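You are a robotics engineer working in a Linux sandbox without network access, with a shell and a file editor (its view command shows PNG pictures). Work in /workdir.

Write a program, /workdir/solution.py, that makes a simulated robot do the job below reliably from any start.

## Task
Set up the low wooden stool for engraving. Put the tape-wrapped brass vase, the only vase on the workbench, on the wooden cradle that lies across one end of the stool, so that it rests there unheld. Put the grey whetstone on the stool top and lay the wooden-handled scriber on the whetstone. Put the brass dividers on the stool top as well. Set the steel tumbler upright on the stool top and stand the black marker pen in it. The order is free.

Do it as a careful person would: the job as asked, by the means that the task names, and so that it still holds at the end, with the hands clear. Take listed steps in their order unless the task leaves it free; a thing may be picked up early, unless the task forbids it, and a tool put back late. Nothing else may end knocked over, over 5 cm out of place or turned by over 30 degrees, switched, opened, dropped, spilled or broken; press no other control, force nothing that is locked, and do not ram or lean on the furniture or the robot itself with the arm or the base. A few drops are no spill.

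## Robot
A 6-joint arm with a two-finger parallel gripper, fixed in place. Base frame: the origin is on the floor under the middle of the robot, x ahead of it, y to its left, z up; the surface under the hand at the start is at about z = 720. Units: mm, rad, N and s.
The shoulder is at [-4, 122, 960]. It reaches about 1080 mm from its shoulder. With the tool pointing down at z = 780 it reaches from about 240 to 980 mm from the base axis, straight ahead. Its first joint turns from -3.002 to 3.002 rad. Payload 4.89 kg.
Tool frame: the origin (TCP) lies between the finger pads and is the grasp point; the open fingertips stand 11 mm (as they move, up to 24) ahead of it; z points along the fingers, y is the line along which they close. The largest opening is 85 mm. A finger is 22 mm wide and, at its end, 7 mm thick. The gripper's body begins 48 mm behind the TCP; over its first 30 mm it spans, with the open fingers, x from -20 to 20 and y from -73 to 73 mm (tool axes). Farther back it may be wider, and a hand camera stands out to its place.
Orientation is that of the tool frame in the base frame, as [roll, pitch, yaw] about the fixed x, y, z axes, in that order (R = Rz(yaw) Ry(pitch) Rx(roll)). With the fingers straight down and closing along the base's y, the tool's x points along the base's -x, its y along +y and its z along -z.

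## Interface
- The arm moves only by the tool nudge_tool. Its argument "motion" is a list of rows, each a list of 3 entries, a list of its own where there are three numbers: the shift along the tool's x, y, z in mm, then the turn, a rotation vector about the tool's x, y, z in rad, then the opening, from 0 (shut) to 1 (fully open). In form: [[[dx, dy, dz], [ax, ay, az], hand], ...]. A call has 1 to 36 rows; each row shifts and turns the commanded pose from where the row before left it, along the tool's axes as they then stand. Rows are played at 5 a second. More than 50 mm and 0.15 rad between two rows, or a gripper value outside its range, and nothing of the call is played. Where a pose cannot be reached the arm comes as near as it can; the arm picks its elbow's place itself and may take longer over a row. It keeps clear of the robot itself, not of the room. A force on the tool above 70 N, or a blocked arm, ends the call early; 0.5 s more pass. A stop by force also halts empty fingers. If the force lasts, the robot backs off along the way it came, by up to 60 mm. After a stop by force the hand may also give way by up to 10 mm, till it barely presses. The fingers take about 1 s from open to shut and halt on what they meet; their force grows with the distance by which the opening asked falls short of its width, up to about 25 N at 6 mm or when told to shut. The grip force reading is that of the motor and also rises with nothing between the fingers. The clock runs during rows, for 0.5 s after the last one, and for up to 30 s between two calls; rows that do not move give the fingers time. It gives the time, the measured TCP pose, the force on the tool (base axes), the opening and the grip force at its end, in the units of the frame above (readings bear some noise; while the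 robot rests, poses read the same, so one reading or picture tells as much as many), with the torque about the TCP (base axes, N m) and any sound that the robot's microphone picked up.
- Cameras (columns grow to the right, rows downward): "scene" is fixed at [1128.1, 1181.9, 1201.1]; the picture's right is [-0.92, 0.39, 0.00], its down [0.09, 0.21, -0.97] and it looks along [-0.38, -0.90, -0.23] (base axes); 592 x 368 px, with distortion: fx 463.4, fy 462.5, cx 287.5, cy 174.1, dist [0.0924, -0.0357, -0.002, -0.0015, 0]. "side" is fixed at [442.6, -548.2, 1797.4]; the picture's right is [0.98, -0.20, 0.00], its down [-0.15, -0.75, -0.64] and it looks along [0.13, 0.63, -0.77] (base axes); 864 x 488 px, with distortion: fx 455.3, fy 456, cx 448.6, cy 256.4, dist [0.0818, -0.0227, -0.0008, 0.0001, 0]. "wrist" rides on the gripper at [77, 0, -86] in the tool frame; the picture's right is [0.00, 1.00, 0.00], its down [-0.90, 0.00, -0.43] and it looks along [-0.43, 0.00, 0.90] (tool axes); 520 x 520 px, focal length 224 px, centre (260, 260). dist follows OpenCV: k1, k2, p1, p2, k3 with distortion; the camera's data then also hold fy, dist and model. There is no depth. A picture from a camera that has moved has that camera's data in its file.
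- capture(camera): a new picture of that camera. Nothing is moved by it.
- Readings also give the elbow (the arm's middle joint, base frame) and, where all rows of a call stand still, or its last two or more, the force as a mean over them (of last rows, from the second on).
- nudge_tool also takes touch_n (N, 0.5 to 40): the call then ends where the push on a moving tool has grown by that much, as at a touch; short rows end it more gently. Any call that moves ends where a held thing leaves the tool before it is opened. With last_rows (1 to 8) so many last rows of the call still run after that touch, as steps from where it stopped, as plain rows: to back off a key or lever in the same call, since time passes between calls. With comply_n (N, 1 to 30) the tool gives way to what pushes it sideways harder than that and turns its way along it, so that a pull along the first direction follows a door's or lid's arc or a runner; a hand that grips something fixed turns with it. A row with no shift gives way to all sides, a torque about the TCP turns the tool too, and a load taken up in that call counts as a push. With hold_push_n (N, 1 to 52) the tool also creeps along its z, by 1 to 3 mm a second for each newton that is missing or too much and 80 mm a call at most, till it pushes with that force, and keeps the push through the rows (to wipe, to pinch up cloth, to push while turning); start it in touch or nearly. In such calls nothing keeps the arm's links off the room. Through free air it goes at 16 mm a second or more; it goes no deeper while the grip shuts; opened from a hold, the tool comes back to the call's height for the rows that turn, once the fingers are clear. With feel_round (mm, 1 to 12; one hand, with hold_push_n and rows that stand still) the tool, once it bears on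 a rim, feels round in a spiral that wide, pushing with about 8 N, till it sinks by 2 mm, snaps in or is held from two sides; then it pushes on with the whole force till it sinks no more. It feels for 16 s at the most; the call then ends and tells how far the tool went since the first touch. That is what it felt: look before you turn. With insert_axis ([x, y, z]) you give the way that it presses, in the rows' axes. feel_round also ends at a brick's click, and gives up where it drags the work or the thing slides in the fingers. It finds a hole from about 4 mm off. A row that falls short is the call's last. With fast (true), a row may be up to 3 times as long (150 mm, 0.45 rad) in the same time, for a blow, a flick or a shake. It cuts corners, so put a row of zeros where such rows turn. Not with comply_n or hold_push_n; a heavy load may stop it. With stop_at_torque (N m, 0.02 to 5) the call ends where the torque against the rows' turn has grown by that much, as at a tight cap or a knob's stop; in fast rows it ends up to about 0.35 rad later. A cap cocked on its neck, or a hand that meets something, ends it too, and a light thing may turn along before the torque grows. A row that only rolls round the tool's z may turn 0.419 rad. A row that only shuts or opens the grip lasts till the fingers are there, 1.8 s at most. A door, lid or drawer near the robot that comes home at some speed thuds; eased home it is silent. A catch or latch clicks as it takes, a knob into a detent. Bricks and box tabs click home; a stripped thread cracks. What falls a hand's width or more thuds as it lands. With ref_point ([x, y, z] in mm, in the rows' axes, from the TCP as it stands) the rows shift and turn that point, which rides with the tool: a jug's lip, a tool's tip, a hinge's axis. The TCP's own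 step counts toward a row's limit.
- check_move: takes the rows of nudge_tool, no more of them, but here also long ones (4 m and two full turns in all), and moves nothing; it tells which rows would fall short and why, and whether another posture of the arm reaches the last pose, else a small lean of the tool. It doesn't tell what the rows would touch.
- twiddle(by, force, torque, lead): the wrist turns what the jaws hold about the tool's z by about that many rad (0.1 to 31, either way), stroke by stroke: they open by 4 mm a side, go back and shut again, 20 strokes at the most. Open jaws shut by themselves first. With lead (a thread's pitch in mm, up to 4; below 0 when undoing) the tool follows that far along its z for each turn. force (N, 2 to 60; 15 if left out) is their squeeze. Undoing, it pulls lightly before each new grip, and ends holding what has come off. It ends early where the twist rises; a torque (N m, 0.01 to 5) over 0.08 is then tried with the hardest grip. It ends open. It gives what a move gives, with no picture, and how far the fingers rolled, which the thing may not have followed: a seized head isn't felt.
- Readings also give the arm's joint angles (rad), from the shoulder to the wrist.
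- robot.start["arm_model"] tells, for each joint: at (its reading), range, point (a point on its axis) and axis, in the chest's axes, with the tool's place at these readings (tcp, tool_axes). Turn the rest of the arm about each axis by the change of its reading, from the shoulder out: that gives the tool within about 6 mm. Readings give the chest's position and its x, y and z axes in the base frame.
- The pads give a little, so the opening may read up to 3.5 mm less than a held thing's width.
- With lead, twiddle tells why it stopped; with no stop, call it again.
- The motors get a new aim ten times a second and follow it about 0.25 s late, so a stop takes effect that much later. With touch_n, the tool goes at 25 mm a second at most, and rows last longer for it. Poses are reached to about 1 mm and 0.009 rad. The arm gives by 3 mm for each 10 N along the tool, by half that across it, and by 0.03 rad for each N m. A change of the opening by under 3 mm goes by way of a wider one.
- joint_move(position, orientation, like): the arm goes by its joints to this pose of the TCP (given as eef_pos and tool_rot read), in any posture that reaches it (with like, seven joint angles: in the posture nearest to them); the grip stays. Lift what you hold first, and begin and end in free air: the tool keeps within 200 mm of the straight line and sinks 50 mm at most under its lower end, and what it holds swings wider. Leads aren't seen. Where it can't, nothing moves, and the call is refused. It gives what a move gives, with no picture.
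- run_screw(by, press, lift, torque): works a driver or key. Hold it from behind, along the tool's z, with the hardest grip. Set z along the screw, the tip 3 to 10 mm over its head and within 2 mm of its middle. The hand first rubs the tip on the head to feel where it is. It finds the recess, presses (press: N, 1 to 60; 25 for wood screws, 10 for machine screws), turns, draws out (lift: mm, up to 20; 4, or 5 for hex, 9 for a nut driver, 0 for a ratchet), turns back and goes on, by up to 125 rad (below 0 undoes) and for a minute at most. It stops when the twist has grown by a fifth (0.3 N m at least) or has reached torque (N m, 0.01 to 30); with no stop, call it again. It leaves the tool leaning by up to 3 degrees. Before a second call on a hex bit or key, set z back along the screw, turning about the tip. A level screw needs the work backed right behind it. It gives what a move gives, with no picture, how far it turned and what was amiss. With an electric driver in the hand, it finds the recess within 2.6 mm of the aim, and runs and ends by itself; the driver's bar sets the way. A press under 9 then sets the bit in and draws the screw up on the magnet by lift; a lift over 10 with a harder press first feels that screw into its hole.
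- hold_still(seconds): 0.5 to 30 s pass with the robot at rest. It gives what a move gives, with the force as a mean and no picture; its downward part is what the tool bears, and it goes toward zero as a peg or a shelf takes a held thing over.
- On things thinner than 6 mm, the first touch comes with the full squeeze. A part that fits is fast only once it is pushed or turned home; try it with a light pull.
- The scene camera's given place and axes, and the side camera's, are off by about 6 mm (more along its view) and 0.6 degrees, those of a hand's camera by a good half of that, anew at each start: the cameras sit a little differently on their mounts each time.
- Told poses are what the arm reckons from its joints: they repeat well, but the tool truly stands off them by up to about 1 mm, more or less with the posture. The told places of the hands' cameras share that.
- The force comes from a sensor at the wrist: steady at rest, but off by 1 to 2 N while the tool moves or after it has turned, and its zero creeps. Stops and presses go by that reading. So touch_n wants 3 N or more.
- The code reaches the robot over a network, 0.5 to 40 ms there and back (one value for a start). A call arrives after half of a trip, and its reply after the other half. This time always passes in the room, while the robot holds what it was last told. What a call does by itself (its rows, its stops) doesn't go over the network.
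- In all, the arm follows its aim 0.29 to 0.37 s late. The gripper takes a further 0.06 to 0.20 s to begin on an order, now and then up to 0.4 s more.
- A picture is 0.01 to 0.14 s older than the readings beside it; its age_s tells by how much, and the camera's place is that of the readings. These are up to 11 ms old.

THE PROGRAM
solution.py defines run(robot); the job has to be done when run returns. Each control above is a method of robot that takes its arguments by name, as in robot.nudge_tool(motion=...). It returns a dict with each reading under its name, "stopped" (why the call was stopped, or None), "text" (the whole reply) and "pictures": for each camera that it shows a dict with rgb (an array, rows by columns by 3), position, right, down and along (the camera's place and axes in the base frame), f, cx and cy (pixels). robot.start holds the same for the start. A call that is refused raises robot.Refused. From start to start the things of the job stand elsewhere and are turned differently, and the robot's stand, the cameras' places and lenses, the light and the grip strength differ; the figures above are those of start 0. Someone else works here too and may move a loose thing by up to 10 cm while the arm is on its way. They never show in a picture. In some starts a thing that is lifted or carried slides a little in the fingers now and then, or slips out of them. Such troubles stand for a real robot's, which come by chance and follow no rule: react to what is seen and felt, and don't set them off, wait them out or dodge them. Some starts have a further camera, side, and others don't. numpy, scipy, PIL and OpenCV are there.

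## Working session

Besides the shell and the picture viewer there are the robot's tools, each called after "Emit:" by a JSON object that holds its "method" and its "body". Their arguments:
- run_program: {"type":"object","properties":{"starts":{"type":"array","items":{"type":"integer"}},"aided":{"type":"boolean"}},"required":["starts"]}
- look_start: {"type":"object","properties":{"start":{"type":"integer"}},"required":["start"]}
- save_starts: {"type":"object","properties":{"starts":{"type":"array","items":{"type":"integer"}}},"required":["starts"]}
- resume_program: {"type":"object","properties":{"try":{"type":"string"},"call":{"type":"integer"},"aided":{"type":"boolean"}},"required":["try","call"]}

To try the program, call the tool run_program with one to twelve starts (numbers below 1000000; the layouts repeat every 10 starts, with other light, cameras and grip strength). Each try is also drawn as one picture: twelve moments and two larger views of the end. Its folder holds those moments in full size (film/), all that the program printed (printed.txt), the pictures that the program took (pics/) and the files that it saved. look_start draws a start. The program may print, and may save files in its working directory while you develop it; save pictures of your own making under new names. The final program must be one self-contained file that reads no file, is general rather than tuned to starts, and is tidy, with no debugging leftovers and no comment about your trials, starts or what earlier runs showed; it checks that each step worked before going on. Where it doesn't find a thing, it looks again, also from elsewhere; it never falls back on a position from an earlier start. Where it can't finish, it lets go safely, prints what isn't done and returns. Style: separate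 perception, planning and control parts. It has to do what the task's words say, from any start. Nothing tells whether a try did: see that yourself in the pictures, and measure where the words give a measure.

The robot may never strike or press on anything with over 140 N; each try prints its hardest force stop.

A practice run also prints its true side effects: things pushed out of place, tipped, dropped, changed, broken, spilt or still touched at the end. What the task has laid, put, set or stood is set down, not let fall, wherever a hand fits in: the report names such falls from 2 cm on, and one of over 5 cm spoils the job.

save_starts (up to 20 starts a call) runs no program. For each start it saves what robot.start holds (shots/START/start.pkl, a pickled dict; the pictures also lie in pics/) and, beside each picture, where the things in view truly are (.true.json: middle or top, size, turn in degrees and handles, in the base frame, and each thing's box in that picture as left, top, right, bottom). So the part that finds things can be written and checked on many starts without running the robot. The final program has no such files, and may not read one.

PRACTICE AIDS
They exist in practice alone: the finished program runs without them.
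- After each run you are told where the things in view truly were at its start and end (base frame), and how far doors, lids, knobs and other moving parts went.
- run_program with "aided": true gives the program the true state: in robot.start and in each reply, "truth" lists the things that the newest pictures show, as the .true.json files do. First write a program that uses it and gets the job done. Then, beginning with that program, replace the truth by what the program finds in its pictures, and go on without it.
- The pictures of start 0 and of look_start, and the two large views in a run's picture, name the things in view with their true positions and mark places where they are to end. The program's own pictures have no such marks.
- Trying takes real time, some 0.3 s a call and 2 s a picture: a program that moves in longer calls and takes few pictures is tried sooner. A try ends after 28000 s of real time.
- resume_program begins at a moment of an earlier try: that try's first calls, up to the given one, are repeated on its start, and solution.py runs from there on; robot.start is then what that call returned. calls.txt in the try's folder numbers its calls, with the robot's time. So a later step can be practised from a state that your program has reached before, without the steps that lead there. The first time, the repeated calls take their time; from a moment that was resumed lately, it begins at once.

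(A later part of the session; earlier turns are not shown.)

Emit:
{"method": "run_program", "body": {"starts": [150,151,152,153,154,156,157,158,159,160,161,155]}}

```text
start 150: the program ran to its end; ended at 423 s after 164 calls; force stops 0; side effects: none; picture: runs/040_start150/film.png
truly, at the start (base frame, mm): tape-wrapped brass vase middle [374.0, -169.0, 856.0], turned -136.0 degrees; wooden vase cradle middle [999.0, 157.0, 994.0], turned 90.0 degrees; whetstone middle [404.0, 274.0, 732.0], turned 59.0 degrees; stool top top [760.0, 146.0, 975.0], turned 90.0 degrees; engraving scriber middle [853.0, 212.0, 980.0], turned -170.0 degrees; brass dividers middle [401.0, 104.0, 724.0], turned -16.0 degrees; steel tumbler middle [772.0, 630.0, 781.0], turned -57.0 degrees; marker pen middle [419.0, 423.0, 728.0], turned -180.0 degrees
truly, at the end (base frame, mm): tape-wrapped brass vase middle [984.0, 154.0, 1149.0], turned 105.0 degrees; wooden vase cradle middle [999.0, 157.0, 994.0], turned 90.0 degrees; whetstone middle [688.0, 197.0, 987.0], turned 90.0 degrees; stool top top [760.0, 146.0, 975.0], turned 90.0 degrees; engraving scriber middle [689.0, 196.0, 1005.0], turned 179.0 degrees; brass dividers middle [744.0, 73.0, 979.0], turned 0.0 degrees; steel tumbler middle [813.0, 159.0, 1036.0], turned -77.0 degrees; marker pen middle [823.0, 158.0, 1025.0], turned -23.0 degrees; marker cap middle [835.0, 156.0, 1062.0], turned -23.0 degrees; dividers leg middle [709.0, 69.0, 979.0], turned to 0.0 degrees (shut 0.0, open 70.0); low work stool middle [830.0, 146.0, 853.0], turned 90.0 degrees; grey cord middle [940.0, 58.0, 993.0]; sliding cradle bar middle [1027.0, 155.0, 994.0], slid to 0.2 (shut 0.0, open 35.0)
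truly, parts that move: dividers leg turns from 0 (shut) to 70 (open) degrees: 0 at the start, 0 to 0 on the way, 0 at the end; sliding cradle bar slides from 0 (shut) to 35 (open) mm: -0 at the start, -0 to 0.2 on the way, 0.2 at the end; long silver key turns from -40 (shut) to 40 (open) degrees: 0 at the start, 0 to 0 on the way, 0 at the end; cycle key turns from -40 (shut) to 40 (open) degrees: 0 at the start, 0 to 0 on the way, 0 at the end; cupboard key turns from -40 (shut) to 40 (open) degrees: -0 at the start, -0 to -0 on the way, -0 at the end; tiny key turns from -40 (shut) to 40 (open) degrees: -0 at the start, -0 to -0 on the way, -0 at the end
The stool is set up.

start 151: the program ran to its end; ended at 423 s after 168 calls; force stops 0; side effects: none; picture: runs/040_start151/film.png
truly, at the start (base frame, mm): tape-wrapped brass vase middle [417.0, 120.0, 856.0], turned -22.0 degrees; wooden vase cradle middle [949.0, 208.0, 994.0], turned 90.0 degrees; whetstone middle [402.0, 364.0, 732.0], turned -93.0 degrees; stool top top [710.0, 196.0, 975.0], turned 90.0 degrees; engraving scriber middle [803.0, 262.0, 980.0], turned -170.0 degrees; brass dividers middle [276.0, 237.0, 724.0], turned 3.0 degrees; steel tumbler middle [543.0, 864.0, 781.0], turned -92.0 degrees; marker pen middle [369.0, 473.0, 728.0], turned -180.0 degrees
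truly, at the end (base frame, mm): tape-wrapped brass vase middle [929.0, 203.0, 1149.0], turned -90.0 degrees; wooden vase cradle middle [949.0, 208.0, 994.0], turned 90.0 degrees; whetstone middle [640.0, 245.0, 987.0], turned -90.0 degrees; stool top top [710.0, 196.0, 975.0], turned 90.0 degrees; engraving scriber middle [638.0, 245.0, 1005.0], turned -179.0 degrees; brass dividers middle [695.0, 121.0, 979.0], turned 0.0 degrees; steel tumbler middle [764.0, 208.0, 1036.0], turned -131.0 degrees; marker pen middle [779.0, 206.0, 1026.0], turned -20.0 degrees; marker cap middle [787.0, 201.0, 1064.0], turned -20.0 degrees; dividers leg middle [661.0, 117.0, 979.0], turned to 0.0 degrees (shut 0.0, open 70.0); grey cord middle [890.0, 109.0, 993.0]; low work stool middle [780.0, 196.0, 853.0], turned 90.0 degrees; sliding cradle bar middle [977.0, 206.0, 994.0], slid to 0.0 (shut 0.0, open 35.0)
truly, parts that move: sliding cradle bar slides from 0 (shut) to 35 (open) mm: -0 at the start, -0 to -0 on the way, 0 at the end; dividers leg turns from 0 (shut) to 70 (open) degrees: 0 at the start, 0 to 0 on the way, 0 at the end; kitchen scale tare button slides from 0 (shut) to 2 (open) mm: -0 at the start, -0 to -0 on the way, -0 at the end
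scriber: the fingers did not close on it properly
The stool is set up.

start 152: the program ran to its end; ended at 466 s after 196 calls; force stops 0; side effects: none; picture: runs/040_start152/film.png
truly, at the start (base frame, mm): tape-wrapped brass vase middle [377.0, 13.0, 856.0], turned 61.0 degrees; wooden vase cradle middle [807.0, 606.0, 994.0], turned 135.0 degrees; whetstone middle [110.0, 445.0, 732.0], turned 95.0 degrees; stool top top [646.0, 429.0, 975.0], turned 135.0 degrees; engraving scriber middle [666.0, 541.0, 980.0], turned -125.0 degrees; brass dividers middle [413.0, 232.0, 726.0], turned 100.0 degrees; steel tumbler middle [80.0, 709.0, 781.0], turned 118.0 degrees; marker pen middle [209.0, 383.0, 728.0], turned -135.0 degrees
truly, at the end (base frame, mm): tape-wrapped brass vase middle [794.0, 587.0, 1149.0], turned -74.0 degrees; wooden vase cradle middle [807.0, 606.0, 994.0], turned 135.0 degrees; whetstone middle [560.0, 415.0, 987.0], turned 135.0 degrees; stool top top [646.0, 429.0, 975.0], turned 135.0 degrees; engraving scriber middle [559.0, 413.0, 1005.0], turned -135.0 degrees; brass dividers middle [684.0, 366.0, 979.0], turned 45.0 degrees; steel tumbler middle [672.0, 475.0, 1036.0], turned 63.0 degrees; marker pen middle [681.0, 481.0, 1025.0], turned 4.0 degrees; marker cap middle [691.0, 489.0, 1062.0], turned 4.0 degrees; dividers leg middle [662.0, 339.0, 979.0], turned to 0.0 degrees (shut 0.0, open 70.0); grey cord middle [836.0, 494.0, 993.0]; low work stool middle [696.0, 478.0, 853.0], turned 135.0 degrees; sliding cradle bar middle [829.0, 624.0, 994.0], slid to 0.1 (shut 0.0, open 35.0); foot end cradle nut middle [908.0, 573.0, 994.0], turned to -0.0 degrees (shut 0.0, open 10080.0)
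truly, parts that move: dividers leg turns from 0 (shut) to 70 (open) degrees: 0 at the start, 0 to 0 on the way, 0 at the end; sliding cradle bar slides from 0 (shut) to 35 (open) mm: -0 at the start, -0 to 0.1 on the way, 0.1 at the end; foot end cradle nut turns from 0 (shut) to 10080 (open) degrees: 0 at the start, 0 to 0 on the way, -0 at the end
scriber: it slipped out of the fingers
dividers: it slipped out of the fingers
The stool is set up.

start 153: the program ran to its end; ended at 405 s after 157 calls; force stops 0; side effects: none; picture: runs/040_start153/film.png
truly, at the start (base frame, mm): tape-wrapped brass vase middle [346.0, -24.0, 856.0], turned -97.0 degrees; wooden vase cradle middle [949.0, 207.0, 994.0], turned 90.0 degrees; whetstone middle [264.0, 512.0, 732.0], turned -140.0 degrees; stool top top [710.0, 196.0, 975.0], turned 90.0 degrees; engraving scriber middle [803.0, 262.0, 980.0], turned -170.0 degrees; brass dividers middle [237.0, 221.0, 724.0], turned -78.0 degrees; steel tumbler middle [664.0, 624.0, 781.0], turned -161.0 degrees; marker pen middle [369.0, 473.0, 728.0], turned -180.0 degrees
truly, at the end (base frame, mm): tape-wrapped brass vase middle [929.0, 205.0, 1149.0], turned 164.0 degrees; wooden vase cradle middle [949.0, 207.0, 994.0], turned 90.0 degrees; whetstone middle [640.0, 245.0, 987.0], turned 90.0 degrees; stool top top [710.0, 196.0, 975.0], turned 90.0 degrees; engraving scriber middle [637.0, 246.0, 1005.0], turned -180.0 degrees; brass dividers middle [694.0, 123.0, 979.0], turned -1.0 degrees; steel tumbler middle [763.0, 208.0, 1036.0], turned 179.0 degrees; marker pen middle [774.0, 204.0, 1025.0], turned -21.0 degrees; marker cap middle [784.0, 198.0, 1062.0], turned -21.0 degrees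; dividers leg middle [659.0, 119.0, 979.0], turned to 0.0 degrees (shut 0.0, open 70.0); grey cord middle [890.0, 108.0, 993.0]; low work stool middle [780.0, 196.0, 853.0], turned 90.0 degrees; sliding cradle bar middle [978.0, 205.0, 994.0], slid to 0.0 (shut 0.0, open 35.0)
truly, parts that move: sliding cradle bar slides from 0 (shut) to 35 (open) mm: -0 at the start, -0 to -0 on the way, 0 at the end; dividers leg turns from 0 (shut) to 70 (open) degrees: 0 at the start, 0 to 0 on the way, 0 at the end; cycle key turns from -40 (shut) to 40 (open) degrees: 0 at the start, 0 to 0 on the way, 0 at the end
The stool is set up.

start 154: the program ran to its end; ended at 466 s after 192 calls; force stops 0; side effects: tumbler tipped; picture: runs/040_start154/film.png
truly, at the start (base frame, mm): tape-wrapped brass vase middle [459.0, -156.0, 856.0], turned 114.0 degrees; wooden vase cradle middle [999.0, 207.0, 994.0], turned 90.0 degrees; whetstone middle [340.0, 458.0, 732.0], turned 103.0 degrees; stool top top [760.0, 196.0, 975.0], turned 90.0 degrees; engraving scriber middle [853.0, 262.0, 980.0], turned -170.0 degrees; brass dividers middle [366.0, 127.0, 724.0], turned -18.0 degrees; steel tumbler middle [705.0, 586.0, 781.0], turned -157.0 degrees; marker pen middle [419.0, 473.0, 728.0], turned -180.0 degrees
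truly, at the end (base frame, mm): tape-wrapped brass vase middle [989.0, 209.0, 1149.0], turned -8.0 degrees; wooden vase cradle middle [999.0, 207.0, 994.0], turned 90.0 degrees; whetstone middle [692.0, 246.0, 987.0], turned 90.0 degrees; stool top top [760.0, 196.0, 975.0], turned 90.0 degrees; engraving scriber middle [690.0, 246.0, 1005.0], turned 180.0 degrees; brass dividers middle [745.0, 125.0, 979.0], turned 1.0 degrees; steel tumbler middle [910.0, 443.0, 760.0], turned -72.0 degrees; marker pen middle [419.0, 473.0, 728.0], turned -180.0 degrees; dividers leg middle [711.0, 120.0, 979.0], turned to -0.0 degrees (shut 0.0, open 70.0); grey cord middle [940.0, 108.0, 993.0]; low work stool middle [830.0, 196.0, 853.0], turned 90.0 degrees; sliding cradle bar middle [1028.0, 205.0, 994.0], slid to 0.0 (shut 0.0, open 35.0); foot end cradle nut middle [1047.0, 113.0, 994.0], turned to -0.0 degrees (shut 0.0, open 10080.0); neck end cradle nut middle [1048.0, 296.0, 994.0], turned to 0.0 degrees (shut 0.0, open 10080.0)
truly, parts that move: dividers leg turns from 0 (shut) to 70 (open) degrees: 0 at the start, 0 to 0.1 on the way, -0 at the end; foot end cradle nut turns from 0 (shut) to 10080 (open) degrees: 0 at the start, 0 to 0 on the way, -0 at the end; sliding cradle bar slides from 0 (shut) to 35 (open) mm: -0 at the start, -0 to -0 on the way, 0 at the end; neck end cradle nut turns from 0 (shut) to 10080 (open) degrees: 0 at the start, 0 to 0 on the way, 0 at the end; cycle key turns from -40 (shut) to 40 (open) degrees: 0 at the start, 0 to 0 on the way, 0 at the end; long silver key turns from -40 (shut) to 40 (open) degrees: 0 at the start, 0 to 0 on the way, 0 at the end
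dividers: it slipped out of the fingers
tumbler: it slipped out of the fingers
tumbler: no way to take the tumbler
tumbler: no way to take the tumbler
tumbler: no way to take the tumbler
tumbler: no way to take the tumbler
tumbler: no way to take the tumbler
tumbler: no way to take the tumbler
tumbler: no way to take the tumbler
Not done: the tumbler is not on the stool; the pen is not in the tumbler

start 156: the program ran to its end; ended at 402 s after 155 calls; force stops 0; side effects: none; picture: runs/040_start156/film.png
truly, at the start (base frame, mm): tape-wrapped brass vase middle [438.0, -137.0, 856.0], turned 174.0 degrees; wooden vase cradle middle [999.0, -142.0, 994.0], turned 90.0 degrees; whetstone middle [442.0, -5.0, 732.0], turned -41.0 degrees; stool top top [760.0, -154.0, 975.0], turned 90.0 degrees; engraving scriber middle [853.0, -88.0, 980.0], turned -170.0 degrees; brass dividers middle [416.0, -349.0, 724.0], turned -76.0 degrees; steel tumbler middle [674.0, 450.0, 781.0], turned 94.0 degrees; marker pen middle [419.0, 123.0, 728.0], turned -180.0 degrees
truly, at the end (base frame, mm): tape-wrapped brass vase middle [976.0, -145.0, 1149.0], turned 63.0 degrees; wooden vase cradle middle [999.0, -142.0, 994.0], turned 90.0 degrees; whetstone middle [690.0, -101.0, 987.0], turned -90.0 degrees; stool top top [760.0, -154.0, 975.0], turned 90.0 degrees; engraving scriber middle [688.0, -100.0, 1005.0], turned -179.0 degrees; brass dividers middle [745.0, -224.0, 979.0], turned 0.0 degrees; steel tumbler middle [814.0, -137.0, 1036.0], turned 56.0 degrees; marker pen middle [824.0, -141.0, 1025.0], turned -44.0 degrees; marker cap middle [836.0, -145.0, 1063.0], turned -44.0 degrees; dividers leg middle [711.0, -228.0, 979.0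], turned to 0.0 degrees (shut 0.0, open 70.0); low work stool middle [831.0, -154.0, 853.0], turned 90.0 degrees; grey cord middle [941.0, -241.0, 993.0]; sliding cradle bar middle [1028.0, -144.0, 994.0], slid to 0.0 (shut 0.0, open 35.0); neck end cradle nut middle [1048.0, -54.0, 994.0], turned to 0.0 degrees (shut 0.0, open 10080.0)
truly, parts that move: dividers leg turns from 0 (shut) to 70 (open) degrees: 0 at the start, 0 to 0 on the way, 0 at the end; sliding cradle bar slides from 0 (shut) to 35 (open) mm: -0 at the start, -0 to -0 on the way, 0 at the end; neck end cradle nut turns from 0 (shut) to 10080 (open) degrees: 0 at the start, 0 to 0 on the way, 0 at the end; kitchen scale tare button slides from 0 (shut) to 2 (open) mm: -0 at the start, -0 to -0 on the way, -0 at the end
The stool is set up.

start 157: the program ran to its end; ended at 397 s after 155 calls; force stops 0; side effects: none; picture: runs/040_start157/film.png
truly, at the start (base frame, mm): tape-wrapped brass vase middle [316.0, 81.0, 857.0], turned 95.0 degrees; wooden vase cradle middle [949.0, 208.0, 994.0], turned 90.0 degrees; whetstone middle [337.0, 325.0, 732.0], turned 65.0 degrees; stool top top [710.0, 196.0, 975.0], turned 90.0 degrees; engraving scriber middle [803.0, 262.0, 980.0], turned -170.0 degrees; brass dividers middle [289.0, 210.0, 724.0], turned -171.0 degrees; steel tumbler middle [615.0, 662.0, 781.0], turned -149.0 degrees; marker pen middle [369.0, 473.0, 728.0], turned -180.0 degrees
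truly, at the end (base frame, mm): tape-wrapped brass vase middle [925.0, 203.0, 1149.0], turned -9.0 degrees; wooden vase cradle middle [949.0, 208.0, 994.0], turned 90.0 degrees; whetstone middle [641.0, 244.0, 987.0], turned 90.0 degrees; stool top top [710.0, 196.0, 975.0], turned 90.0 degrees; engraving scriber middle [639.0, 244.0, 1005.0], turned -180.0 degrees; brass dividers middle [697.0, 125.0, 979.0], turned 179.0 degrees; steel tumbler middle [764.0, 209.0, 1036.0], turned -170.0 degrees; marker pen middle [776.0, 208.0, 1025.0], turned -23.0 degrees; marker cap middle [786.0, 202.0, 1063.0], turned -23.0 degrees; dividers leg middle [732.0, 129.0, 979.0], turned to 0.0 degrees (shut 0.0, open 70.0); grey cord middle [890.0, 109.0, 993.0]; low work stool middle [780.0, 196.0, 853.0], turned 90.0 degrees; sliding cradle bar middle [977.0, 206.0, 994.0], slid to 0.0 (shut 0.0, open 35.0); foot end cradle nut middle [997.0, 113.0, 994.0], turned to 0.0 degrees (shut 0.0, open 10080.0); neck end cradle nut middle [997.0, 296.0, 994.0], turned to 0.0 degrees (shut 0.0, open 10080.0)
truly, parts that move: dividers leg turns from 0 (shut) to 70 (open) degrees: 0 at the start, 0 to 0 on the way, 0 at the end; foot end cradle nut turns from 0 (shut) to 10080 (open) degrees: 0 at the start, 0 to 0 on the way, 0 at the end; sliding cradle bar slides from 0 (shut) to 35 (open) mm: -0 at the start, -0 to -0 on the way, 0 at the end; neck end cradle nut turns from 0 (shut) to 10080 (open) degrees: 0 at the start, 0 to 0 on the way, 0 at the end
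The stool is set up.

start 158: the program ran to its end; ended at 420 s after 169 calls; force stops 1, the hardest at 70 N; side effects: none; picture: runs/040_start158/film.png
truly, at the start (base frame, mm): tape-wrapped brass vase middle [452.0, 11.0, 856.0], turned 45.0 degrees; wooden vase cradle middle [999.0, 258.0, 994.0], turned 90.0 degrees; whetstone middle [380.0, 261.0, 732.0], turned -166.0 degrees; stool top top [760.0, 246.0, 975.0], turned 90.0 degrees; engraving scriber middle [853.0, 312.0, 980.0], turned -170.0 degrees; brass dividers middle [269.0, 222.0, 724.0], turned 115.0 degrees; steel tumbler middle [455.0, 687.0, 781.0], turned 38.0 degrees; marker pen middle [419.0, 523.0, 728.0], turned -180.0 degrees
truly, at the end (base frame, mm): tape-wrapped brass vase middle [979.0, 256.0, 1149.0], turned -51.0 degrees; wooden vase cradle middle [999.0, 258.0, 994.0], turned 90.0 degrees; whetstone middle [694.0, 297.0, 987.0], turned -90.0 degrees; stool top top [760.0, 246.0, 975.0], turned 90.0 degrees; engraving scriber middle [692.0, 298.0, 1005.0], turned 180.0 degrees; brass dividers middle [750.0, 175.0, 979.0], turned -180.0 degrees; steel tumbler middle [815.0, 260.0, 1036.0], turned -1.0 degrees; marker pen middle [825.0, 259.0, 1025.0], turned -24.0 degrees; marker cap middle [838.0, 257.0, 1062.0], turned -24.0 degrees; dividers leg middle [784.0, 180.0, 979.0], turned to 0.0 degrees (shut 0.0, open 70.0); low work stool middle [830.0, 246.0, 853.0], turned 90.0 degrees; grey cord middle [940.0, 159.0, 993.0]; sliding cradle bar middle [1027.0, 256.0, 994.0], slid to 0.0 (shut 0.0, open 35.0)
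truly, parts that move: dividers leg turns from 0 (shut) to 70 (open) degrees: 0 at the start, 0 to 0 on the way, 0 at the end; sliding cradle bar slides from 0 (shut) to 35 (open) mm: -0 at the start, -0 to -0 on the way, 0 at the end
whetstone: a move fell short
The stool is set up.

start 159: the program ran to its end; ended at 456 s after 174 calls; force stops 0; side effects: none; picture: runs/040_start159/film.png
truly, at the start (base frame, mm): tape-wrapped brass vase middle [344.0, -118.0, 856.0], turned 64.0 degrees; wooden vase cradle middle [949.0, 208.0, 994.0], turned 90.0 degrees; whetstone middle [269.0, 232.0, 732.0], turned 97.0 degrees; stool top top [710.0, 196.0, 975.0], turned 90.0 degrees; engraving scriber middle [803.0, 262.0, 980.0], turned -170.0 degrees; brass dividers middle [233.0, 391.0, 724.0], turned -67.0 degrees; steel tumbler middle [437.0, 792.0, 781.0], turned -123.0 degrees; marker pen middle [369.0, 473.0, 728.0], turned -180.0 degrees
truly, at the end (base frame, mm): tape-wrapped brass vase middle [924.0, 203.0, 1149.0], turned -36.0 degrees; wooden vase cradle middle [949.0, 208.0, 994.0], turned 90.0 degrees; whetstone middle [639.0, 244.0, 987.0], turned 90.0 degrees; stool top top [710.0, 196.0, 975.0], turned 90.0 degrees; engraving scriber middle [637.0, 244.0, 1005.0], turned -180.0 degrees; brass dividers middle [695.0, 122.0, 979.0], turned 179.0 degrees; steel tumbler middle [761.0, 207.0, 1036.0], turned 178.0 degrees; marker pen middle [774.0, 202.0, 1025.0], turned -22.0 degrees; marker cap middle [783.0, 199.0, 1063.0], turned -22.0 degrees; dividers leg middle [729.0, 125.0, 979.0], turned to 0.0 degrees (shut 0.0, open 70.0); grey cord middle [890.0, 109.0, 993.0]; low work stool middle [780.0, 196.0,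 853.0], turned 90.0 degrees; sliding cradle bar middle [977.0, 206.0, 994.0], slid to 0.0 (shut 0.0, open 35.0)
truly, parts that move: dividers leg turns from 0 (shut) to 70 (open) degrees: 0 at the start, 0 to 0 on the way, 0 at the end; sliding cradle bar slides from 0 (shut) to 35 (open) mm: -0 at the start, -0 to -0 on the way, 0 at the end
vase: it slipped out of the fingers
The stool is set up.

start 160: the program ran to its end; ended at 383 s after 155 calls; force stops 0; side effects: none; picture: runs/040_start160/film.png
truly, at the start (base frame, mm): tape-wrapped brass vase middle [374.0, -169.0, 856.0], turned -136.0 degrees; wooden vase cradle middle [999.0, 157.0, 994.0], turned 90.0 degrees; whetstone middle [404.0, 274.0, 732.0], turned 59.0 degrees; stool top top [760.0, 146.0, 975.0], turned 90.0 degrees; engraving scriber middle [853.0, 212.0, 980.0], turned -170.0 degrees; brass dividers middle [401.0, 104.0, 724.0], turned -16.0 degrees; steel tumbler middle [772.0, 630.0, 781.0], turned -57.0 degrees; marker pen middle [419.0, 423.0, 728.0], turned -180.0 degrees
truly, at the end (base frame, mm): tape-wrapped brass vase middle [977.0, 153.0, 1149.0], turned 104.0 degrees; wooden vase cradle middle [999.0, 157.0, 994.0], turned 90.0 degrees; whetstone middle [690.0, 197.0, 987.0], turned 89.0 degrees; stool top top [760.0, 146.0, 975.0], turned 90.0 degrees; engraving scriber middle [688.0, 198.0, 1005.0], turned 179.0 degrees; brass dividers middle [745.0, 74.0, 979.0], turned 1.0 degrees; steel tumbler middle [813.0, 163.0, 1036.0], turned -75.0 degrees; marker pen middle [823.0, 163.0, 1025.0], turned -26.0 degrees; marker cap middle [836.0, 161.0, 1062.0], turned -26.0 degrees; dividers leg middle [710.0, 69.0, 979.0], turned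 to 0.0 degrees (shut 0.0, open 70.0); low work stool middle [830.0, 146.0, 853.0], turned 90.0 degrees; grey cord middle [940.0, 58.0, 993.0]; sliding cradle bar middle [1028.0, 155.0, 994.0], slid to 0.0 (shut 0.0, open 35.0); neck end cradle nut middle [1048.0, 246.0, 994.0], turned to 0.0 degrees (shut 0.0, open 10080.0); foot end cradle nut middle [1047.0, 63.0, 994.0], turned to 0.0 degrees (shut 0.0, open 10080.0)
truly, parts that move: dividers leg turns from 0 (shut) to 70 (open) degrees: 0 at the start, 0 to 0 on the way, 0 at the end; foot end cradle nut turns from 0 (shut) to 10080 (open) degrees: 0 at the start, 0 to 0 on the way, 0 at the end; sliding cradle bar slides from 0 (shut) to 35 (open) mm: -0 at the start, -0 to -0 on the way, 0 at the end; neck end cradle nut turns from 0 (shut) to 10080 (open) degrees: 0 at the start, 0 to 0 on the way, 0 at the end; tiny key turns from -40 (shut) to 40 (open) degrees: -0 at the start, -0 to -0 on the way, -0 at the end; cycle key turns from -40 (shut) to 40 (open) degrees: 0 at the start, 0 to 0 on the way, 0 at the end; long silver key turns from -40 (shut) to 40 (open) degrees: 0 at the start, 0 to 0 on the way, 0 at the end
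The stool is set up.

start 161: the program ran to its end; ended at 400 s after 156 calls; force stops 0; side effects: none; picture: runs/040_start161/film.png
truly, at the start (base frame, mm): tape-wrapped brass vase middle [417.0, 120.0, 856.0], turned -22.0 degrees; wooden vase cradle middle [949.0, 207.0, 994.0], turned 90.0 degrees; whetstone middle [402.0, 364.0, 732.0], turned -94.0 degrees; stool top top [710.0, 196.0, 975.0], turned 90.0 degrees; engraving scriber middle [803.0, 262.0, 980.0], turned -170.0 degrees; brass dividers middle [276.0, 237.0, 724.0], turned 3.0 degrees; steel tumbler middle [543.0, 864.0, 781.0], turned -93.0 degrees; marker pen middle [369.0, 473.0, 728.0], turned -180.0 degrees
truly, at the end (base frame, mm): tape-wrapped brass vase middle [929.0, 206.0, 1149.0], turned -90.0 degrees; wooden vase cradle middle [949.0, 207.0, 994.0], turned 90.0 degrees; whetstone middle [639.0, 247.0, 987.0], turned -90.0 degrees; stool top top [710.0, 196.0, 975.0], turned 90.0 degrees; engraving scriber middle [636.0, 246.0, 1005.0], turned 180.0 degrees; brass dividers middle [693.0, 124.0, 979.0], turned 0.0 degrees; steel tumbler middle [761.0, 211.0, 1036.0], turned -130.0 degrees; marker pen middle [773.0, 210.0, 1025.0], turned -25.0 degrees; marker cap middle [784.0, 208.0, 1063.0], turned -25.0 degrees; dividers leg middle [659.0, 119.0, 979.0], turned to 0.0 degrees (shut 0.0, open 70.0); grey cord middle [890.0, 108.0, 993.0]; low work stool middle [780.0, 196.0, 853.0], turned 90.0 degrees; sliding cradle bar middle [978.0, 205.0, 994.0], slid to 0.0 (shut 0.0, open 35.0)
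truly, parts that move: sliding cradle bar slides from 0 (shut) to 35 (open) mm: -0 at the start, -0 to -0 on the way, 0 at the end; dividers leg turns from 0 (shut) to 70 (open) degrees: 0 at the start, 0 to 0 on the way, 0 at the end; kitchen scale tare button slides from 0 (shut) to 2 (open) mm: -0 at the start, -0 to -0 on the way, -0 at the end
The stool is set up.

start 155: the program ran to its end; ended at 417 s after 162 calls; force stops 0; side effects: none; picture: runs/040_start155/film.png
truly, at the start (base frame, mm): tape-wrapped brass vase middle [270.0, 268.0, 856.0], turned 148.0 degrees; wooden vase cradle middle [949.0, 207.0, 994.0], turned 90.0 degrees; whetstone middle [384.0, 594.0, 732.0], turned -95.0 degrees; stool top top [710.0, 196.0, 975.0], turned 90.0 degrees; engraving scriber middle [803.0, 262.0, 980.0], turned -170.0 degrees; brass dividers middle [394.0, 281.0, 724.0], turned 87.0 degrees; steel tumbler middle [596.0, 648.0, 781.0], turned 0.0 degrees; marker pen middle [369.0, 473.0, 728.0], turned 180.0 degrees
truly, at the end (base frame, mm): tape-wrapped brass vase middle [927.0, 205.0, 1149.0], turned 58.0 degrees; wooden vase cradle middle [949.0, 207.0, 994.0], turned 90.0 degrees; whetstone middle [642.0, 246.0, 987.0], turned -90.0 degrees; stool top top [710.0, 196.0, 975.0], turned 90.0 degrees; engraving scriber middle [640.0, 247.0, 1005.0], turned -180.0 degrees; brass dividers middle [693.0, 124.0, 979.0], turned 0.0 degrees; steel tumbler middle [762.0, 209.0, 1036.0], turned -22.0 degrees; marker pen middle [774.0, 208.0, 1025.0], turned -29.0 degrees; marker cap middle [785.0, 204.0, 1063.0], turned -29.0 degrees; dividers leg middle [659.0, 119.0, 979.0], turned to 0.0 degrees (shut 0.0, open 70.0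); grey cord middle [890.0, 108.0, 993.0]; low work stool middle [780.0, 196.0, 853.0], turned 90.0 degrees; sliding cradle bar middle [978.0, 205.0, 994.0], slid to 0.0 (shut 0.0, open 35.0); foot end cradle nut middle [997.0, 113.0, 994.0], turned to 0.0 degrees (shut 0.0, open 10080.0); neck end cradle nut middle [998.0, 296.0, 994.0], turned to 0.0 degrees (shut 0.0, open 10080.0)
truly, parts that move: dividers leg turns from 0 (shut) to 70 (open) degrees: 0 at the start, 0 to 0 on the way, 0 at the end; foot end cradle nut turns from 0 (shut) to 10080 (open) degrees: 0 at the start, 0 to 0 on the way, 0 at the end; sliding cradle bar slides from 0 (shut) to 35 (open) mm: -0 at the start, -0 to -0 on the way, 0 at the end; neck end cradle nut turns from 0 (shut) to 10080 (open) degrees: 0 at the start, 0 to 0 on the way, 0 at the end
The stool is set up.
```

View /workdir/runs/040_start154/film.png

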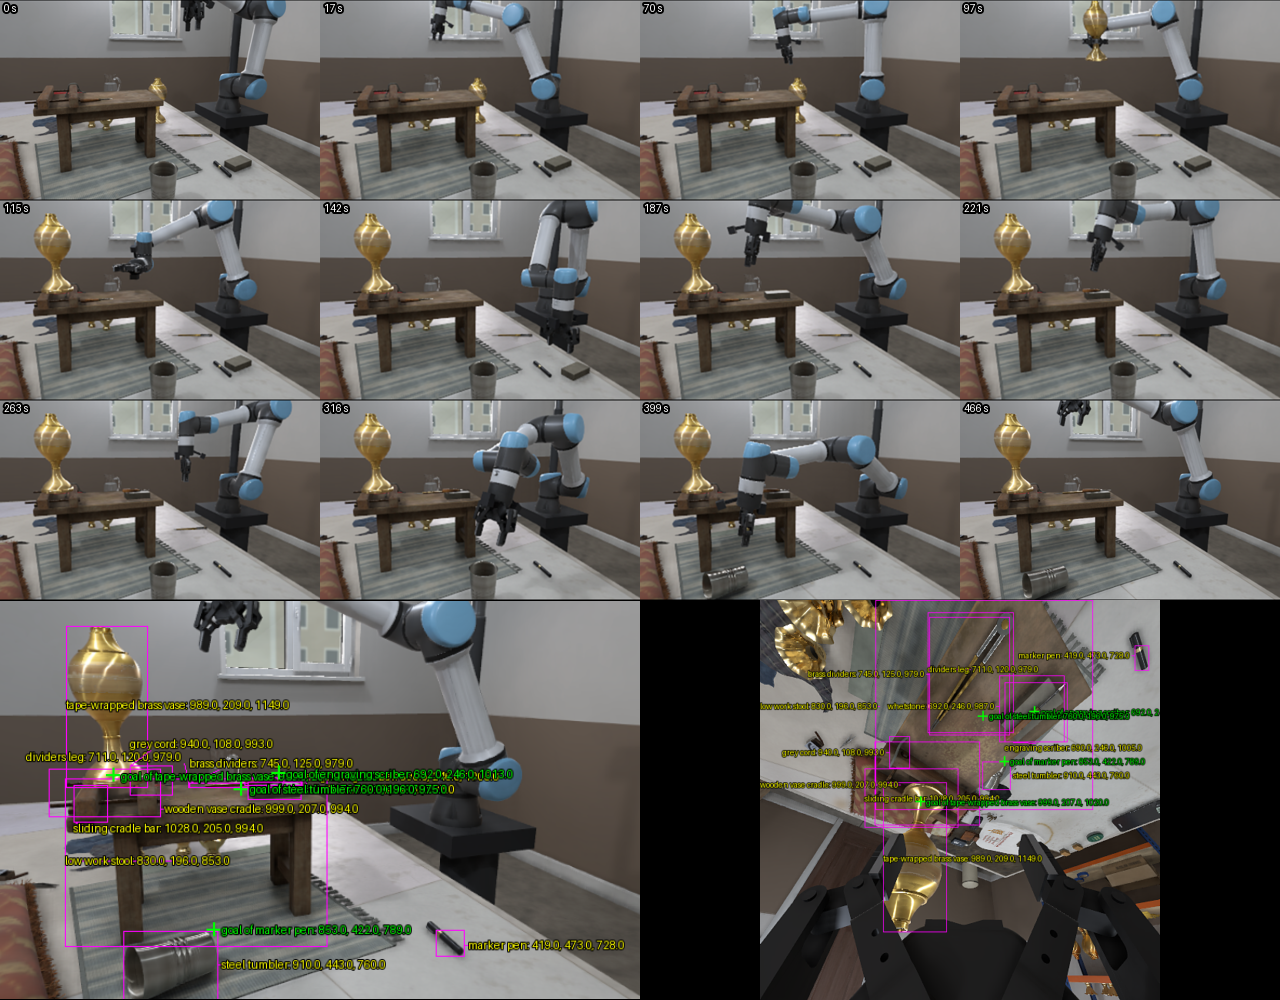

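```bash
cd /workdir && ls runs/040_start158 && cat runs/040_start158/printed.txt && sed -n 1,200p runs/040_start158/calls.txt | cut -c1-220 | grep -n -i -B6 -A6 "stop\|force\|block" | head -80
```

```text
calls.txt
film
film.png
pics
printed.txt
solution.py
whetstone: a move fell short
The stool is set up.
```

```bash
cd /workdir && sed -n 1,90p runs/040_start158/calls.txt | cut -c1-200; echo; sed -n 135,200p runs/040_start154/calls.txt | cut -c1-200
```

```text
1 3.6 s nudge_tool
2 3.6 s capture
3 5.9 s nudge_tool
4 5.9 s capture
5 8.3 s nudge_tool
6 8.3 s capture
7 10.5 s nudge_tool
8 10.5 s capture
9 12.6 s nudge_tool
10 12.6 s capture
11 14.7 s nudge_tool
12 14.7 s capture
13 17.8 s nudge_tool
14 17.8 s capture
15 20.3 s nudge_tool
16 20.3 s capture
17 22.8 s nudge_tool
18 22.9 s capture
19 25.4 s nudge_tool
20 25.4 s capture
21 27.9 s nudge_tool
22 27.9 s capture
23 62.0 s nudge_tool
24 62.0 s capture
25 64.4 s nudge_tool
26 64.4 s capture
27 70.8 s nudge_tool
28 70.8 s capture
29 73.4 s nudge_tool
30 73.4 s capture
31 86.3 s nudge_tool
32 86.3 s capture
33 92.0 s nudge_tool
34 94.0 s nudge_tool
35 95.9 s nudge_tool
36 99.9 s nudge_tool
37 101.7 s joint_move
38 106.8 s nudge_tool
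39 109.0 s nudge_tool
40 111.8 s nudge_tool
41 113.0 s nudge_tool
42 114.9 s nudge_tool
43 116.9 s nudge_tool
44 119.5 s nudge_tool
45 121.3 s joint_move
46 126.6 s nudge_tool
47 126.6 s capture
48 129.0 s nudge_tool
49 129.0 s capture
50 139.2 s nudge_tool
51 139.2 s capture
52 142.3 s nudge_tool
53 142.3 s capture
54 147.4 s nudge_tool
55 147.4 s capture
56 150.9 s nudge_tool
57 151.9 s nudge_tool
58 154.0 s nudge_tool
59 156.5 s nudge_tool
60 158.2 s nudge_tool
61 159.0 s nudge_tool
62 160.8 s nudge_tool
63 160.8 s capture
64 163.1 s nudge_tool
65 163.1 s capture
66 168.9 s nudge_tool
67 168.9 s capture
68 173.0 s nudge_tool
69 174.9 s nudge_tool
70 176.8 s nudge_tool
71 183.9 s nudge_tool
72 183.9 s capture
73 185.7 s nudge_tool
74 189.2 s nudge_tool
75 190.9 s nudge_tool
76 192.8 s nudge_tool
77 194.4 s nudge_tool
78 194.4 s capture
79 198.8 s nudge_tool
80 198.8 s capture
81 203.7 s nudge_tool
82 203.8 s capture
83 208.1 s nudge_tool
84 208.2 s capture
85 213.3 s nudge_tool
86 213.3 s capture
87 216.5 s nudge_tool
88 219.6 s nudge_tool
89 220.9 s nudge_tool
90 222.8 s nudge_tool

135 316.4 s nudge_tool
136 316.5 s capture
137 320.5 s nudge_tool
138 320.5 s capture
139 329.7 s nudge_tool
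140 331.4 s joint_move
141 335.9 s nudge_tool
142 335.9 s capture
143 340.4 s nudge_tool
144 342.3 s nudge_tool
145 344.1 s nudge_tool
146 350.3 s nudge_tool
147 351.8 s nudge_tool
148 355.0 s nudge_tool
149 356.8 s joint_move
150 361.0 s nudge_tool
151 361.1 s capture
152 364.4 s nudge_tool
153 364.5 s capture
154 376.0 s nudge_tool
155 376.0 s capture
156 383.0 s nudge_tool
157 383.0 s capture
158 390.0 s nudge_tool
159 392.5 s nudge_tool
160 392.6 s capture
161 399.2 s nudge_tool
162 399.2 s capture
163 404.1 s nudge_tool
164 405.4 s nudge_tool
165 405.4 s capture
166 411.4 s nudge_tool
167 411.4 s capture
168 414.9 s nudge_tool
169 416.2 s nudge_tool
170 416.3 s capture
171 422.2 s nudge_tool
172 422.2 s capture
173 427.4 s nudge_tool
174 428.8 s nudge_tool
175 428.8 s capture
176 434.7 s nudge_tool
177 434.7 s capture
178 437.1 s nudge_tool
179 438.5 s nudge_tool
180 438.5 s capture
181 444.5 s nudge_tool
182 444.5 s capture
183 448.2 s nudge_tool
184 449.5 s nudge_tool
185 449.6 s capture
186 455.5 s nudge_tool
187 455.5 s capture
188 459.9 s nudge_tool
189 463.1 s nudge_tool
190 463.1 s capture
191 465.9 s nudge_tool
192 465.9 s capture
```

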